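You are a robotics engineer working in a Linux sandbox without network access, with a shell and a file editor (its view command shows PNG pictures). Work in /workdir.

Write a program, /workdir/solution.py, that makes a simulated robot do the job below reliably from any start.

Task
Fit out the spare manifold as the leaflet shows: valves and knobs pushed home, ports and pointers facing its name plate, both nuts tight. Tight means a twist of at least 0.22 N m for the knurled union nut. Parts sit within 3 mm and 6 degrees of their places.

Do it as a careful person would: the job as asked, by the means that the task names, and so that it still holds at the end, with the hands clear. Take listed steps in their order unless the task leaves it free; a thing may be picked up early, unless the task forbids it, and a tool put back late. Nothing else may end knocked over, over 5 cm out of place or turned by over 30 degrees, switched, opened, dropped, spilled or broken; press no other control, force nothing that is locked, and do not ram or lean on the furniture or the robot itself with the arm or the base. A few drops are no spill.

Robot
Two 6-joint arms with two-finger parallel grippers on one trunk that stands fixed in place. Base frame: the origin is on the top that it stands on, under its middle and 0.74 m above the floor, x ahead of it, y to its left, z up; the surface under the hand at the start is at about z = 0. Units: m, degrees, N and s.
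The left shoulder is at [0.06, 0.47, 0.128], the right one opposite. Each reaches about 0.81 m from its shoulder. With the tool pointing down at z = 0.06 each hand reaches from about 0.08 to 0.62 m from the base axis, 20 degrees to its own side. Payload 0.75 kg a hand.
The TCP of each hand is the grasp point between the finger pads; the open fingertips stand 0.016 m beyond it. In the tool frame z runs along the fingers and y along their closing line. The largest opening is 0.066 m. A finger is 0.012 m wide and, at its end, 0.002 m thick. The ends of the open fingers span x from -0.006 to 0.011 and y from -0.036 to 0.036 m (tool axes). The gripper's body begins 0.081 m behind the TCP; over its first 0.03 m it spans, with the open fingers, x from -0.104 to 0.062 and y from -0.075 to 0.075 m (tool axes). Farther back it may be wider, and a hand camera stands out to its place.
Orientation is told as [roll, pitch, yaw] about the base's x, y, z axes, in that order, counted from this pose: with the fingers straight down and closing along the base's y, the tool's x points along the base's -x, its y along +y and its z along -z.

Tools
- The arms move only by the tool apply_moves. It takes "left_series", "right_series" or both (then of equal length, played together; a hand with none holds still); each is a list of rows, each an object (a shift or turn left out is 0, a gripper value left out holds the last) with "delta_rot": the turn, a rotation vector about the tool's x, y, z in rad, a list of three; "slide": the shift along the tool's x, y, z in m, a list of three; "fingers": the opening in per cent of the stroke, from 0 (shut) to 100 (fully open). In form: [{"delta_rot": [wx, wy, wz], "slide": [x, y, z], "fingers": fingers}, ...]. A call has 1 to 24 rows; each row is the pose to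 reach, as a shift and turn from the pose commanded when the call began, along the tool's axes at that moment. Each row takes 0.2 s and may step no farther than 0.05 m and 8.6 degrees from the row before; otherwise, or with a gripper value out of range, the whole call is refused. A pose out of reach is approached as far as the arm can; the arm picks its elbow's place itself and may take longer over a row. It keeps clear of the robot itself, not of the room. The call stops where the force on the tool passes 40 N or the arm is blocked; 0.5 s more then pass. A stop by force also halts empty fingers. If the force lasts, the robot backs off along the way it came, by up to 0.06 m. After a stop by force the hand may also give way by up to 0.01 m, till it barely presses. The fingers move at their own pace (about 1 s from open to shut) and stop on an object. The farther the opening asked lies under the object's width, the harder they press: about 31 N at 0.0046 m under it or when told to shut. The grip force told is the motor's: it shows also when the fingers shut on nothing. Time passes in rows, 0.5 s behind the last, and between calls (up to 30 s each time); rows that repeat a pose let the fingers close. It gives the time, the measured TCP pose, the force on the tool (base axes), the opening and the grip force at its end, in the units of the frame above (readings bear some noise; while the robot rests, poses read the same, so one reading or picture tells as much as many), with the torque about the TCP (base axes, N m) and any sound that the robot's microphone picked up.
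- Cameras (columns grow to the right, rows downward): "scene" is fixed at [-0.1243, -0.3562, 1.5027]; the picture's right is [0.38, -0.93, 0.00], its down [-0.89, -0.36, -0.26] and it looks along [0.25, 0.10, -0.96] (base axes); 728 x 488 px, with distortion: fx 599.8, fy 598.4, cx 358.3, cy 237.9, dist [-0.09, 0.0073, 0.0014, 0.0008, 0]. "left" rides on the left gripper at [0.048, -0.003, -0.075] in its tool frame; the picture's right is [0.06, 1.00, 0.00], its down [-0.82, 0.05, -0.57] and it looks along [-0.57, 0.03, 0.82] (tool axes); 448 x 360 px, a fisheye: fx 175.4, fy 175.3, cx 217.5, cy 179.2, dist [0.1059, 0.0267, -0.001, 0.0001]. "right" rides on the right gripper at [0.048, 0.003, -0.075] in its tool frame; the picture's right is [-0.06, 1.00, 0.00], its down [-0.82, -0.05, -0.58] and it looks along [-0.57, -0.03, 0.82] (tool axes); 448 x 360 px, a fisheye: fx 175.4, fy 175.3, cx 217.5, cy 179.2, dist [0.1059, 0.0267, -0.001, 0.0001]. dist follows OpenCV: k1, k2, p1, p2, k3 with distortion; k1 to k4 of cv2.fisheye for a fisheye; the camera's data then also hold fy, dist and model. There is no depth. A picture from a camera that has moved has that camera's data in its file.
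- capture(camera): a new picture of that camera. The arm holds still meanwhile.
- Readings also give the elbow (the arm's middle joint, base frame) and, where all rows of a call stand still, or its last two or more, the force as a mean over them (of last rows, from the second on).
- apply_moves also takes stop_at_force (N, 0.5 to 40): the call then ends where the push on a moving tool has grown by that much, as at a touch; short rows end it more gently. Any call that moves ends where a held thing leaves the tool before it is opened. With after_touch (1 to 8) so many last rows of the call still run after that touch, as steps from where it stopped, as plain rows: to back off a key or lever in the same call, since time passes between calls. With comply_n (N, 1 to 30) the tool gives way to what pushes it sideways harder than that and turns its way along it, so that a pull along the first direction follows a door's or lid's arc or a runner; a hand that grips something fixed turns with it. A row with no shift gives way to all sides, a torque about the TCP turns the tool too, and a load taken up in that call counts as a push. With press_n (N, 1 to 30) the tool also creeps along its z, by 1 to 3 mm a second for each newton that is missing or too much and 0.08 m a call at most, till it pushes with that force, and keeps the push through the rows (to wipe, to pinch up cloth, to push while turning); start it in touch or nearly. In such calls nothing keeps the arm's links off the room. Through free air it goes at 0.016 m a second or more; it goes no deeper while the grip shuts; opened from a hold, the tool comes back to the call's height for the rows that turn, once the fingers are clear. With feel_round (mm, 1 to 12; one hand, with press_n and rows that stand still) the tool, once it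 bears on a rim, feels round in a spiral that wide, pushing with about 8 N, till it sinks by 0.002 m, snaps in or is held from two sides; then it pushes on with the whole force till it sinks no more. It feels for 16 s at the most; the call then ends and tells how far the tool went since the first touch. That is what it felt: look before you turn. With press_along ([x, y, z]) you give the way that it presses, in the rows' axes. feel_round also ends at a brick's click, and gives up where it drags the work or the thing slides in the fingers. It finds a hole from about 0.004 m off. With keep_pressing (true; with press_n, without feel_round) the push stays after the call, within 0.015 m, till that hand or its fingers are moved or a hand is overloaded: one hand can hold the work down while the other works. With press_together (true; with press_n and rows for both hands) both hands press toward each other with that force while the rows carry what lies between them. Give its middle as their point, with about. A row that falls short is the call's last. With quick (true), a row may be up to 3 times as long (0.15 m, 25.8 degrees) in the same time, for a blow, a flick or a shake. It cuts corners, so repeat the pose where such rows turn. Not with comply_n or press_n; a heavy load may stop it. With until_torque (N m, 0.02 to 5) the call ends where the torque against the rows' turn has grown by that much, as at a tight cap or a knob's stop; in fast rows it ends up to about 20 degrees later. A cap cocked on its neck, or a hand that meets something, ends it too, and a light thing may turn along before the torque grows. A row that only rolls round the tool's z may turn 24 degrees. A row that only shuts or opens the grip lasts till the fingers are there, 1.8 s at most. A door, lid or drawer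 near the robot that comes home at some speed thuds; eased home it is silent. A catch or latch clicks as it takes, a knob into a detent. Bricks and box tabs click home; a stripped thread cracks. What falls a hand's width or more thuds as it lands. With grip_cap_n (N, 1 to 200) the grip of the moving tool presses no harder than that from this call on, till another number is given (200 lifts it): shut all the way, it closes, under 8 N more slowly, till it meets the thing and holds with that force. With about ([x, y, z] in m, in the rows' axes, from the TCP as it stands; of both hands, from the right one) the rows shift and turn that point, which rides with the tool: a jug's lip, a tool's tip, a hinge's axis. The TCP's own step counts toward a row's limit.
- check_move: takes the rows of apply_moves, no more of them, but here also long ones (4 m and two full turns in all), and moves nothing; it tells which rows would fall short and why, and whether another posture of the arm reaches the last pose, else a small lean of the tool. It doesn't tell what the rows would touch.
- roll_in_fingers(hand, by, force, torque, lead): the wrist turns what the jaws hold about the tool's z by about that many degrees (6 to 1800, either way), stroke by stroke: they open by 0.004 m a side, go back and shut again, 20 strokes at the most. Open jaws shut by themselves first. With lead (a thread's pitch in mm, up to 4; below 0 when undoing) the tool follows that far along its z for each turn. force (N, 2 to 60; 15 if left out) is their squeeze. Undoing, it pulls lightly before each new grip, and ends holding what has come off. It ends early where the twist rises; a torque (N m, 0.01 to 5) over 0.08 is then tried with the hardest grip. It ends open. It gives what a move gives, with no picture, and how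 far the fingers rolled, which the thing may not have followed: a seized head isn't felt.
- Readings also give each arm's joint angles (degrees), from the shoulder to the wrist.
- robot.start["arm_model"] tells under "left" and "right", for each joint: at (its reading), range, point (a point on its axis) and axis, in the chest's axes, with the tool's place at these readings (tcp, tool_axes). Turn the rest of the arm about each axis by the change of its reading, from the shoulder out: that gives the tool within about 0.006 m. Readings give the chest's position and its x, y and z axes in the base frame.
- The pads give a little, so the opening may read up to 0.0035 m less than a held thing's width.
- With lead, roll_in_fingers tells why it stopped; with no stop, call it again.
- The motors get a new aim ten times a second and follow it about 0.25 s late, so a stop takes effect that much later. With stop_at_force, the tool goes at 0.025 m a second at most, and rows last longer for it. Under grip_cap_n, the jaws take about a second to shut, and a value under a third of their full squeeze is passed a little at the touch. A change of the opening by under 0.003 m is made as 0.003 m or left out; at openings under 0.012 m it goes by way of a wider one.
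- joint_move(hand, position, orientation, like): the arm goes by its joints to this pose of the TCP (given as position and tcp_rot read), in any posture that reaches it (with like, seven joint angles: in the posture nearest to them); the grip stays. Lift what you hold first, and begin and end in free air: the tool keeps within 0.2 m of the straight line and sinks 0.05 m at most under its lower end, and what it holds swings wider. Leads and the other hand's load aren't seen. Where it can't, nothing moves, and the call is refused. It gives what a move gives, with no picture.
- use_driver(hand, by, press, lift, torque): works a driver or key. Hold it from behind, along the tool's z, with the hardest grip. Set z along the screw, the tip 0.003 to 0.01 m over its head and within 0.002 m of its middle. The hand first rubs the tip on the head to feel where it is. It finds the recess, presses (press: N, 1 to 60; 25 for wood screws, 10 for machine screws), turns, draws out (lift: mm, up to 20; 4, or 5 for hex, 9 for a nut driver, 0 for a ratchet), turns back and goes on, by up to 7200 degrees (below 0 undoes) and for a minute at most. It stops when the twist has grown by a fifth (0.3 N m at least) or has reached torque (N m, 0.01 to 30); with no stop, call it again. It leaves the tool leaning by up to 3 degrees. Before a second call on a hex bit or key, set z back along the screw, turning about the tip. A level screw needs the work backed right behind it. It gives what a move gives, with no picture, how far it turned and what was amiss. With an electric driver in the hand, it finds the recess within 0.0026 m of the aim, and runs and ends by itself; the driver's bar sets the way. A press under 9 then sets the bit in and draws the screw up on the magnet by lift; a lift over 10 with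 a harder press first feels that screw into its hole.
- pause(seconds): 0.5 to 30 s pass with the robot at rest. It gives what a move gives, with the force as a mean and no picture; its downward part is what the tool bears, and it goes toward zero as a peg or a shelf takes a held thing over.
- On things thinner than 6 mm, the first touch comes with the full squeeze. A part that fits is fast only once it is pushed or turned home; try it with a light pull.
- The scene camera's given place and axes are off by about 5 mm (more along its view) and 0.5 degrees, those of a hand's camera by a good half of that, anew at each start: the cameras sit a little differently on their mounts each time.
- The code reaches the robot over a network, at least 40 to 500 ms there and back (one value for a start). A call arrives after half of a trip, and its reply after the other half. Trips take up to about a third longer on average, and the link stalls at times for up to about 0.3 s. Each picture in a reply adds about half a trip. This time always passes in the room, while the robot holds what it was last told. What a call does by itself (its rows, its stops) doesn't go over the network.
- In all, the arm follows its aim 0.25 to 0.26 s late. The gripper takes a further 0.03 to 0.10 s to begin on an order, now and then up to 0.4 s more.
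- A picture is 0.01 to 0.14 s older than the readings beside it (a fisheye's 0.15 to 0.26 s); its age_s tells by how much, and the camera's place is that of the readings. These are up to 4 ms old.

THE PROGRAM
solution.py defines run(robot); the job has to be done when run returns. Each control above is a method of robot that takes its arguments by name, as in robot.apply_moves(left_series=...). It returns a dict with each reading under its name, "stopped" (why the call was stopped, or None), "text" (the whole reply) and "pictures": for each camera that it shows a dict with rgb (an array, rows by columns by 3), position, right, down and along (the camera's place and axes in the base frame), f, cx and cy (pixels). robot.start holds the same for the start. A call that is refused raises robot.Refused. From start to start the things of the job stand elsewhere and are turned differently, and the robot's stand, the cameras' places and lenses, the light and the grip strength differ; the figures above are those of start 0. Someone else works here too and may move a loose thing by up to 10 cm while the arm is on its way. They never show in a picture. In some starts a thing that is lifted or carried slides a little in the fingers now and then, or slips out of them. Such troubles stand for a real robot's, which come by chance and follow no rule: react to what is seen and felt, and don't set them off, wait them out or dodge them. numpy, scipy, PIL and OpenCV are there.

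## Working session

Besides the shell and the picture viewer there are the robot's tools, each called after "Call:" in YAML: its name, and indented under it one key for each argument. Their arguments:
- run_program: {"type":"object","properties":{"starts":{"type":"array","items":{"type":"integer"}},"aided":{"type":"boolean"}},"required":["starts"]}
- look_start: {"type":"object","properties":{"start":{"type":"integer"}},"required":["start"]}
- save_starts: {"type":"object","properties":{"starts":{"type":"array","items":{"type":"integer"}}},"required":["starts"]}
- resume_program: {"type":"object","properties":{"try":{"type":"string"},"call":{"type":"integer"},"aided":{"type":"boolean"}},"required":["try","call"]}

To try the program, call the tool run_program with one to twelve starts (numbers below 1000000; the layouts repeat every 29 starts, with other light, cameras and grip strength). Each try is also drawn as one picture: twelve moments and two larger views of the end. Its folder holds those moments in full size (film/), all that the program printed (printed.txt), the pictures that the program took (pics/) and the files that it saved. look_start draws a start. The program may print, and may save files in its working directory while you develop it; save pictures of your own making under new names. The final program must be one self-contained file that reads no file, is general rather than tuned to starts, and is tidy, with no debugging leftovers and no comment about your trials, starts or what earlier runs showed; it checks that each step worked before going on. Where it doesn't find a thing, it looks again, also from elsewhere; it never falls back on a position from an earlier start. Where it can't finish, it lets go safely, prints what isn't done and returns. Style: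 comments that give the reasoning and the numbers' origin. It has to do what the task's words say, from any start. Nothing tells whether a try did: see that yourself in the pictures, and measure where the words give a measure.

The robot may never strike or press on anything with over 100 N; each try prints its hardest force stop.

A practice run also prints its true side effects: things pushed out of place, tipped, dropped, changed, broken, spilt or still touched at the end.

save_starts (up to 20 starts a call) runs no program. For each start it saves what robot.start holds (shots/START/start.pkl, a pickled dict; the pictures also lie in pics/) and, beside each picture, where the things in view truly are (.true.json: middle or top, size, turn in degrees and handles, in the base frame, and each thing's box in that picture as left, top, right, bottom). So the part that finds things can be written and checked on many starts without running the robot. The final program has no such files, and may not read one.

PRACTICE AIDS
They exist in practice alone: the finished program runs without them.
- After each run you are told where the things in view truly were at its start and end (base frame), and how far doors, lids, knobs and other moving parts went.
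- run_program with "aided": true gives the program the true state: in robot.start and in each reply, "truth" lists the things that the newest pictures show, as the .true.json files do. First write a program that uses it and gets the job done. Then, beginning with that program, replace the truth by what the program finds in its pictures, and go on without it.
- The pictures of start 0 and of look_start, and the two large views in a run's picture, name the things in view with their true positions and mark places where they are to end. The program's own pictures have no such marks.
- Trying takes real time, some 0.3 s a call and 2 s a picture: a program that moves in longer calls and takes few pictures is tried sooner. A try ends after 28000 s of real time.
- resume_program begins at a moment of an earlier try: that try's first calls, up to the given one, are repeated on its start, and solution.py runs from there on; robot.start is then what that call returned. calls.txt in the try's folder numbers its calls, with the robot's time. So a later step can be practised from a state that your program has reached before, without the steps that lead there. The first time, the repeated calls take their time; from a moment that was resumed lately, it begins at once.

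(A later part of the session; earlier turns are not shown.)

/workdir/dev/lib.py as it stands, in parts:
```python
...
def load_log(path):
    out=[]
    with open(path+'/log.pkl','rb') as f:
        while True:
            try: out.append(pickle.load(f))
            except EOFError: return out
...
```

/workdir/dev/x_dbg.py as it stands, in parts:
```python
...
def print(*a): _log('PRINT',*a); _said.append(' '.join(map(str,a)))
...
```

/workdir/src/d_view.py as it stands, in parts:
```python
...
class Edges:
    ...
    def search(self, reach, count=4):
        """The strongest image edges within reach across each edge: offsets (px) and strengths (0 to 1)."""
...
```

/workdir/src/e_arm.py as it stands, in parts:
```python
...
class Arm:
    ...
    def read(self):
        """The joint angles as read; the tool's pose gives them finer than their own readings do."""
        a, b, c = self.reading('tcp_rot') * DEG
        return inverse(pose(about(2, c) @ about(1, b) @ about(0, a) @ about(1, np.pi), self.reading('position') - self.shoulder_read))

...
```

```bash
cd /workdir; ls runs/*/dbg.txt | sed 's/_start.*//' | sort | uniq -c | tail -14 | tr '\n' ' '; cat > /tmp/p.py <<'E'
import glob,re
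for r in sorted(glob.glob('/workdir/runs/03[0-9]_start*')+glob.glob('/workdir/runs/04*_start*')):
    try: L=open(r+'/dbg.txt').read().split('\n')
    except: continue
    kind='?'; seq=[]; snap=False
    for i,l in enumerate(L):
        m=re.search(r'== fasten (\w+ ?\d?)',l)
        if m: kind=m.group(1)
        if 'HEARD snap' in l: snap=True
        m=re.search(r' press (\d+) \[(.*?)\] F \[(.*?)\]',l)
        if m and int(m.group(1))>10: seq.append(l)
        if 'examine' in l and seq:
            if not snap: print(r[14:],kind,len(seq),'|',re.sub(r'\s+',' ',seq[-1])[:90],'|',re.sub(r'\s+',' ',l)[:150])
            seq=[]
        if 'examine' in l: snap=False
E
python /tmp/p.py | cut -c1-270 | tail -30
```

```text
      7 runs/023       7 runs/024       7 runs/025       7 runs/026       7 runs/027       4 runs/028       7 runs/029       7 runs/030       1 runs/034       7 runs/035       6 runs/036       6 runs/038       7 runs/039       7 runs/040 030_start126 knob 1 4 | 678 1313s press 27 [ -5.8 91.1 182.1] F [ 2.6 -5.6 34.2] w0.0 | 683 1319s examine knob 1 z149.8 xy [-0.2 0.1] knob[ -5.7 96.3 148.3] tilt1 hd178 s2.14(e0.74) axerr[0.3 0.2 0.3] tt1 dh-1 2
030_start126 knob 2 4 | 740 1424s press 27 [ -5.4 31. 177.9] F [ 1.2 -1.8 31.7] w0.0 | 745 1431s examine knob 2 z143.8 xy [-0.5 0.5] knob[ -6. 32.5 142.2] tilt1 hd-180 s2.11(e0.76) axerr[ 1. 0.4 -0.8] tt1 dh-1 2
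030_start127 knob 4 4 | 805 1358s press 27 [ -3.4 -91. 182.8] F [ 3.1 9. 35.8] w0.0 | 810 1363s examine knob 4 z149.5 xy [-0.7 0.1] knob[ -6.2 -95.9 147.9] tilt1 hd-180 s1.84(e0.65) axerr[-0.2 0.1 -0.1] tt0 dh0 2
030_start128 knob 1 4 | 626 1018s press 27 [ -6.1 99.7 183.9] F [ 4.5 7.8 35.3] w0.0 | 631 1024s examine knob 1 z151.3 xy [-0.4 -0.6] knob[ -5.8 95.5 149.7] tilt1 hd179 s2.05(e0.73) axerr[ 1.2 -0.5 0.7] tt1 dh0 2
030_start128 knob 4 4 | 799 1289s press 27 [ -1.8 -93.7 177.7] F [ 4.4 2.3 36.7] w0.0 | 804 1295s examine knob 4 z143.7 xy [-0.7 -0.7] knob[ -6.2 -96.6 142.1] tilt1 hd179 s1.77(e0.68) axerr[ 0.8 -0.6 -0.9] tt1 dh-1 2
030_start144 knob 3 4 | 761 1373s press 27 [ -4.7 -26.2 183.8] F [ 3.5 8.1 35.9] w0.0 | 766 1380s examine knob 3 z150.8 xy [-0.4 0.3] knob[ -5.9 -31.7 149.2] tilt1 hd180 s2.07(e0.71) axerr[ 1.1 -0.7 0.2] tt1 dh1 2
030_start144 knob 3 4 | 774 1398s press 27 [ -4.5 -27.2 183. ] F [ 4.8 9.6 35. ] w0.0 | 779 1404s examine knob 3 z149.8 xy [-0.7 0.1] knob[ -6.1 -31.8 148.3] tilt1 hd180 s2.10(e0.72) axerr[0.9 0.3 0.3] tt1 dh1 2
035_start160 knob 3 4 | 1016 1772s press 27 [ -2. -30.6 178. ] F [ 6.1 8.1 34.4] w0.0 | 1021 1779s examine knob 3 z143.6 xy [-0.9 -0.8] knob[ -6.4 -32.5 142. ] tilt2 hd178 s1.42(e0.56) axerr[ 0.6 0.5 -1. ] tt1 dh-0 2
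038_start312 knob 1 4 | 455 879s press 27 [ -2.2 96.7 178.1] F [ 4. 10. 33.5] w0.0 | 460 885s examine knob 1 z144.1 xy [-0.2 -1.1] knob[ -5.7 95.1 142.6] tilt1 hd178 s1.86(e0.69) axerr[ 0.3 0. -0.4] tt1 dh-1 2
039_start337 knob 3 4 | 718 1175s press 27 [ -3.1 -31. 178.4] F [ 2.8 5.5 32.7] w0.0 | 723 1182s examine knob 3 z144.4 xy [-0.8 -1. ] knob[ -6.3 -33. 142.8] tilt1 hd180 s1.91(e0.70) axerr[ 0.7 -0.1 -0.2] tt1 dh-1 2
039_start343 knob 2 4 | 693 1274s press 27 [ -5.1 31.3 177.5] F [ 1.6 -4.4 32.8] w0.0 | 698 1280s examine knob 2 z143.4 xy [-0.5 -0.2] knob[ -6. 31.8 141.9] tilt2 hd180 s1.63(e0.64) axerr[ 0. -0.4 -1.1] tt0 dh-1 2
039_start343 knob 4 4 | 807 1479s press 27 [ -2.8 -96.1 177.9] F [ 2.1 3.3 33.6] w0.0 | 812 1486s examine knob 4 z143.9 xy [-0.1 0.5] knob[ -5.6 -95.6 142.4] tilt0 hd-179 s1.91(e0.70) axerr[ 0.4 -0.6 -0.6] tt1 dh-0 2
040_start345 knob 2 4 | 719 1226s press 27 [ -6.6 27.9 182.1] F [ 4. -11.5 36.1] w0.0 | 724 1232s examine knob 2 z149.9 xy [0.4 0.8] knob[ -5.1 32.8 148.4] tilt1 hd180 s2.11(e0.72) axerr[0.9 0.7 0.4] tt1 dh-0 2
040_start345 knob 3 4 | 792 1332s press 27 [ -2.7 -27.4 182.8] F [ 3.7 10. 35. ] w0.0 | 797 1338s examine knob 3 z148.9 xy [-0.8 0.2] knob[ -6.3 -31.7 147.3] tilt0 hd179 s2.19(e0.77) axerr[-0.3 0.3 -0.7] tt0 dh0 2
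040_start346 knob 1 4 | 586 1139s press 27 [ -5.8 89.9 181.7] F [ 2.7 -7.6 35.1] w0.0 | 591 1145s examine knob 1 z149.3 xy [-0.7 0.1] knob[ -6.2 96.1 147.8] tilt1 hd180 s2.11(e0.72) axerr[ 0.8 0.1 -0.2] tt1 dh-0 2
040_start346 knob 2 4 | 653 1250s press 27 [ -7. 28.2 181.6] F [ 4.1 -9.8 35.9] w0.0 | 658 1257s examine knob 2 z149.7 xy [-0.2 0.5] knob[ -5.6 32.5 148.1] tilt1 hd-180 s2.04(e0.70) axerr[1.4 0.4 0.1] tt1 dh-1 2
040_start347 knob 3 4 | 708 1154s press 27 [ -4.7 -26.7 182.8] F [ 3.1 7.3 36. ] w0.0 | 713 1160s examine knob 3 z149.1 xy [-0.3 0.7] knob[ -5.8 -31.3 147.5] tilt1 hd180 s2.16(e0.75) axerr[ 0.2 -0.3 -0.5] tt1 dh-0 2
040_start348 knob 1 4 | 636 1081s press 27 [ -4.1 97.9 177. ] F [ 4.6 9.4 36.6] w0.0 | 641 1087s examine knob 1 z144.1 xy [-0.9 -0.2] knob[ -6.3 95.7 142.5] tilt1 hd-179 s1.98(e0.72) axerr[-0.3 0.7 -0.5] tt1 dh-0 2
```

```bash
cd /workdir; for x in "039_start343 686 699" "040_start348 630 642" "038_start312 449 461"; do set -- $x; echo == $1; awk -v a=$2 -v b=$3 '$1+0>=a && $1+0<=b' runs/$1/dbg.txt | tr -s ' ' | cut -c1-150; done
```

```text
== 039_start343
686 1260s above left q [-65.3 34.6 37.6 -0.1 107.9 129.9]
690 1266s press 12 [ -5. 33. 177.5] F [ 4.5 -11.5 17.5] w0.0
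691 1269s press 18 [ -5.1 32.7 177.3] F [ 2.7 -7.7 23.9] w0.0
692 1271s press 23 [ -5.1 32.1 177.6] F [ 1.7 -5.7 29.4] w0.0
693 1274s press 27 [ -5.1 31.3 177.5] F [ 1.6 -4.4 32.8] w0.0
696 1277s anchor moved [0. 0.3 1.2] in 1.3 s
698 1280s examine knob 2 z143.4 xy [-0.5 -0.2] knob[ -6. 31.8 141.9] tilt2 hd180 s1.63(e0.64) axerr[ 0. -0.4 -1.1] tt0 dh-1 2
698 1280s == fasten knob 2 turned -0.1 True
698 1280s == bring knob 3
== 040_start348
633 1074s press 12 [ -5.3 96.2 177.5] F [ 7. 14.9 17.1] w0.0
634 1076s press 18 [ -4.8 96.7 177.2] F [ 3.2 5.9 22. ] w0.0
635 1079s press 23 [ -4.3 97.2 177.2] F [ 3. 7.4 27.8] w0.0
636 1081s press 27 [ -4.1 97.9 177. ] F [ 4.6 9.4 36.6] w0.0
639 1084s anchor moved [0. 0.3 0.5] in 1.0 s
641 1087s examine knob 1 z144.1 xy [-0.9 -0.2] knob[ -6.3 95.7 142.5] tilt1 hd-179 s1.98(e0.72) axerr[-0.3 0.7 -0.5] tt1 dh-0 2
641 1087s == fasten knob 1 turned 0.7 True
641 1087s == bring knob 2
== 038_start312
452 871s press 12 [ -2.2 96.6 178.4] F [ 7.3 13. 17.9] w0.0
453 874s press 18 [ -2.2 96.8 178.2] F [ 4.6 9.2 24.6] w0.0
454 876s press 23 [ -2.2 96.8 178.1] F [ 3.7 8.8 29.7] w0.0
455 879s press 27 [ -2.2 96.7 178.1] F [ 4. 10. 33.5] w0.0
458 882s anchor moved [ 0.3 0.1 -0.1] in 1.4 s
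460 885s examine knob 1 z144.1 xy [-0.2 -1.1] knob[ -5.7 95.1 142.6] tilt1 hd178 s1.86(e0.69) axerr[ 0.3 0. -0.4] tt1 dh-1 2
460 885s == fasten knob 1 turned -1.8 True
```

```bash
cd /workdir/dev; export OMP_NUM_THREADS=1; cat > t95.py <<'E'
from lib import *
for run,a,b in (('039_start343',688,698),('040_start348',631,641)):
    L=load_log('/workdir/runs/'+run)
    for i in range(a,b+1):
        n,k,r=L[i][:3]
        if n=='apply_moves':
            h='left' if 'left_series' in k else 'right'
            print(run,i,k.get('press_n'),np.array(r[h+'_position'])*1000,r[h+'_contact_force'],r.get('heard'),r['stopped'],[l for l in r['text'].split('\n') if not re.match('(left|right|chest|t:|age)',l)][:3] if (re:=__import__('re')) else 0)
        T=r.get('truth') or []
        T=T if isinstance(T,list) else T.get('things',[])
        if n=='capture': print('   truth',[t['centre'] for t in T if t['name']=='cream stem knob' and t['centre'][2]>.1])
    del L
E
python t95.py | cut -c1-330
```

```text
039_start343 688 None [273.3   9.4 184.8] [10.0, -20.8, 5.9] None None []
039_start343 689 None [273.3   9.7 180.3] [8.4, -19.7, 5.7] None None []
039_start343 690 12 [272.    9.2 179.5] [4.5, -11.5, 17.5] None None []
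039_start343 691 18 [271.9   8.9 179.4] [2.7, -7.7, 23.9] None None []
039_start343 692 23 [271.9   8.3 179.8] [1.7, -5.7, 29.4] None None []
039_start343 693 27 [271.9   7.5 179.7] [1.6, -4.4, 32.8] None None []
039_start343 694 None [269.1  14.6 243.8] [-9.2, 17.3, -8.8] None None []
   truth [[0.274, 0.012, 0.143], [0.274, 0.076, 0.143]]
039_start343 697 None [291.4  31.4 211.1] [10.6, -12.4, 2.6] None None []
   truth [[0.274, 0.012, 0.143], [0.274, 0.076, 0.143]]
040_start348 631 None [276.  -22.3 182.5] [-6.7, -12.1, -3.1] None None []
040_start348 632 None [274.5 -22.5 177.4] [9.3, 19.7, 6.5] None None []
040_start348 633 12 [274.6 -22.8 176.6] [7.0, 14.9, 17.1] None None []
040_start348 634 18 [275.1 -22.3 176.3] [3.2, 5.9, 22.0] None None []
040_start348 635 23 [275.6 -21.7 176.3] [3.0, 7.4, 27.8] None None []
040_start348 636 27 [275.8 -21.  176. ] [4.6, 9.4, 36.6] None None []
040_start348 637 None [270.9 -26.5 237.6] [-8.1, -19.8, -11.2] None None []
   truth [[0.274, -0.025, 0.143]]
040_start348 640 None [287.  -46.6 206.3] [10.6, 11.7, 3.8] None None []
   truth [[0.274, -0.025, 0.143]]
```

```bash
cd /workdir; for x in "030_start126 740" "030_start128 799" "035_start160 1016" "038_start312 455" "039_start337 718" "039_start343 693" "039_start343 807" "040_start348 636"; do set -- $x; echo == $1 $2; awk -v a=$(($2-32)) -v b=$2 '$1+0>=a && $1+0<=b' runs/$1/dbg.txt | grep -i "heard\|examine\|sink\|sunk\| press [0-9] " | tr -s ' ' | cut -c1-110; done
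```

```text
== 030_start126 740
711 1366s sink from [-0.5 -0.1 15.8] q [-41.7 41. 64.9 -69.2 102.3 110.4]
714 1380s HEARD snap
714 1380s press 6 [ 6.6 37.9 157. ] F [-2.2 1.3 -1.4] w27.4
714 1380s sunk [-3.1 0.4 -7.3] F [-2.2 1.3 -1.4] w27.4
721 1388s examine knob 2 z143.9 xy [-2.1 0.2] knob[ -2.3 26.7 142.4] tilt1 hd-92 s2.14(e0.78) axerr[-0.3 0.7 -
732 1407s examine knob 2 z144.5 xy [ 0.6 -0. ] knob[ -4.9 31.9 143. ] tilt1 hd-180 s2.18(e0.76) axerr[ 1.1 -0.
== 030_start128 799
781 1250s sink from [-0.6 -0.6 16.5] q [ 17.1 11.5 109.5 57. 100.3 -130.1]
784 1267s HEARD snap
784 1267s press 6 [ 3.3 -102.1 159. ] F [ 1.5 -0.3 1.5] w27.6
784 1267s sunk [-2.4 0. -7.1] F [ 1.5 -0.3 1.5] w27.6
790 1273s examine knob 4 z144.3 xy [-1. -0.3] knob[ -6.5 -96.2 142.7] tilt3 hd-180 s1.82(e0.66) axerr[ 0.5 -0.
== 035_start160 1016
998 1734s sink from [-0. 0.3 15.8] q [ 35.5 32.8 91.9 85.1 97. -125.2]
1001 1749s HEARD snap
1001 1749s press 6 [ 5.4 -41.5 154.4] F [0.7 1.5 0.6] w27.6
1001 1749s sunk [-1.7 -1.9 -6.8] F [0.7 1.5 0.6] w27.6
1008 1757s examine knob 3 z144.7 xy [-1.4 -1. ] knob[ -6.8 -32.7 143. ] tilt2 hd178 s1.39(e0.69) axerr[ 0.2 0.
== 038_start312 455
436 837s sink from [-0.6 -0.2 16.6] q [ 38.9 33.7 90. 88. 92.8 -123.8]
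439 854s HEARD snap
439 854s press 6 [ 4.4 87. 154.5] F [-4. -0.7 -0.3] w27.5
439 854s sunk [-1.4 -2.6 -7.2] F [-4. -0.7 -0.3] w27.5
446 862s examine knob 1 z144.3 xy [-1. -1.1] knob[ -6.4 95.1 142.6] tilt2 hd178 s2.07(e0.75) axerr[ 0.5 -0. -0
== 039_start337 718
686 1115s sink from [ 0.1 0.1 17.8] q [ 38. 43.2 73.7 78.9 110.5 61.6]
689 1132s HEARD snap
689 1132s press 6 [ 9. -38.5 149.1] F [1.8 0.5 0.2] w27.4
689 1132s sunk [-1.4 -0.5 -5.5] F [1.8 0.5 0.2] w27.4
698 1144s examine knob 3 z145.8 xy [-1.3 -0.2] knob[ -6.1 -34.7 144.1] tilt1 hd-152 s2.03(e0.74) axerr[-0. 0.2
710 1160s examine knob 3 z145.6 xy [-0.7 -0.4] knob[ -6.1 -32.5 144. ] tilt1 hd-179 s2.05(e0.72) axerr[-0.1 -0
== 039_start343 693
661 1208s sink from [ 0.2 -0.1 16.8] q [-42.8 40.4 64.7 -68.5 101.7 110.7]
664 1227s HEARD snap
664 1227s press 6 [ 7.3 39.2 157.9] F [-0.8 -0.1 0.2] w27.2
664 1227s sunk [-1. 2.2 -7.7] F [-0.8 -0.1 0.2] w27.2
671 1234s examine knob 2 z144.3 xy [-1.4 1.3] knob[ -1.9 27.8 142.8] tilt1 hd-95 s1.92(e0.70) axerr[ 0.2 -0.2 
684 1256s examine knob 2 z144.5 xy [1.5 0. ] knob[ -4. 31.9 143. ] tilt1 hd-178 s1.82(e0.66) axerr[ 1. -0.1 0.
== 039_start343 807
789 1436s sink from [ 0.2 -0.3 16.8] q [ 28.3 27.5 102. 80.9 102.5 -130.6]
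792 1455s HEARD snap
792 1455s press 6 [ 7.9 -102.8 154.6] F [ 0.1 0.2 -1.2] w27.5
792 1455s sunk [ 0.4 1.2 -7.1] F [ 0.1 0.2 -1.2] w27.5
798 1463s examine knob 4 z144.0 xy [-0.6 1.5] knob[ -6. -94.5 142.3] tilt2 hd-180 s1.92(e0.71) axerr[-0. 0.4 -
== 040_start348 636
610 1038s examine knob 1 z145.6 xy [-2. -0.7] knob[ -2.3 89.9 143.9] tilt2 hd-93 s2.18(e0.77) axerr[-0.3 -0.1 
626 1064s examine knob 1 z143.7 xy [-1.3 -0.2] knob[ -6.7 95.8 141.9] tilt2 hd-180 s2.11(e0.73) axerr[ 0.3 0.8
```

```bash
cd /workdir && md5sum solution.py old/final_v4.py && python -c "import ast,sys; ast.parse(open('solution.py').read()); print('parses')" && wc -l solution.py && grep -nE "open\(|pickle|np\.load|imread|imwrite|truth" solution.py | head
```

```text
e533f8d8c248f4a80e2a66d30da43464  solution.py
e533f8d8c248f4a80e2a66d30da43464  old/final_v4.py
parses
2369 solution.py
```

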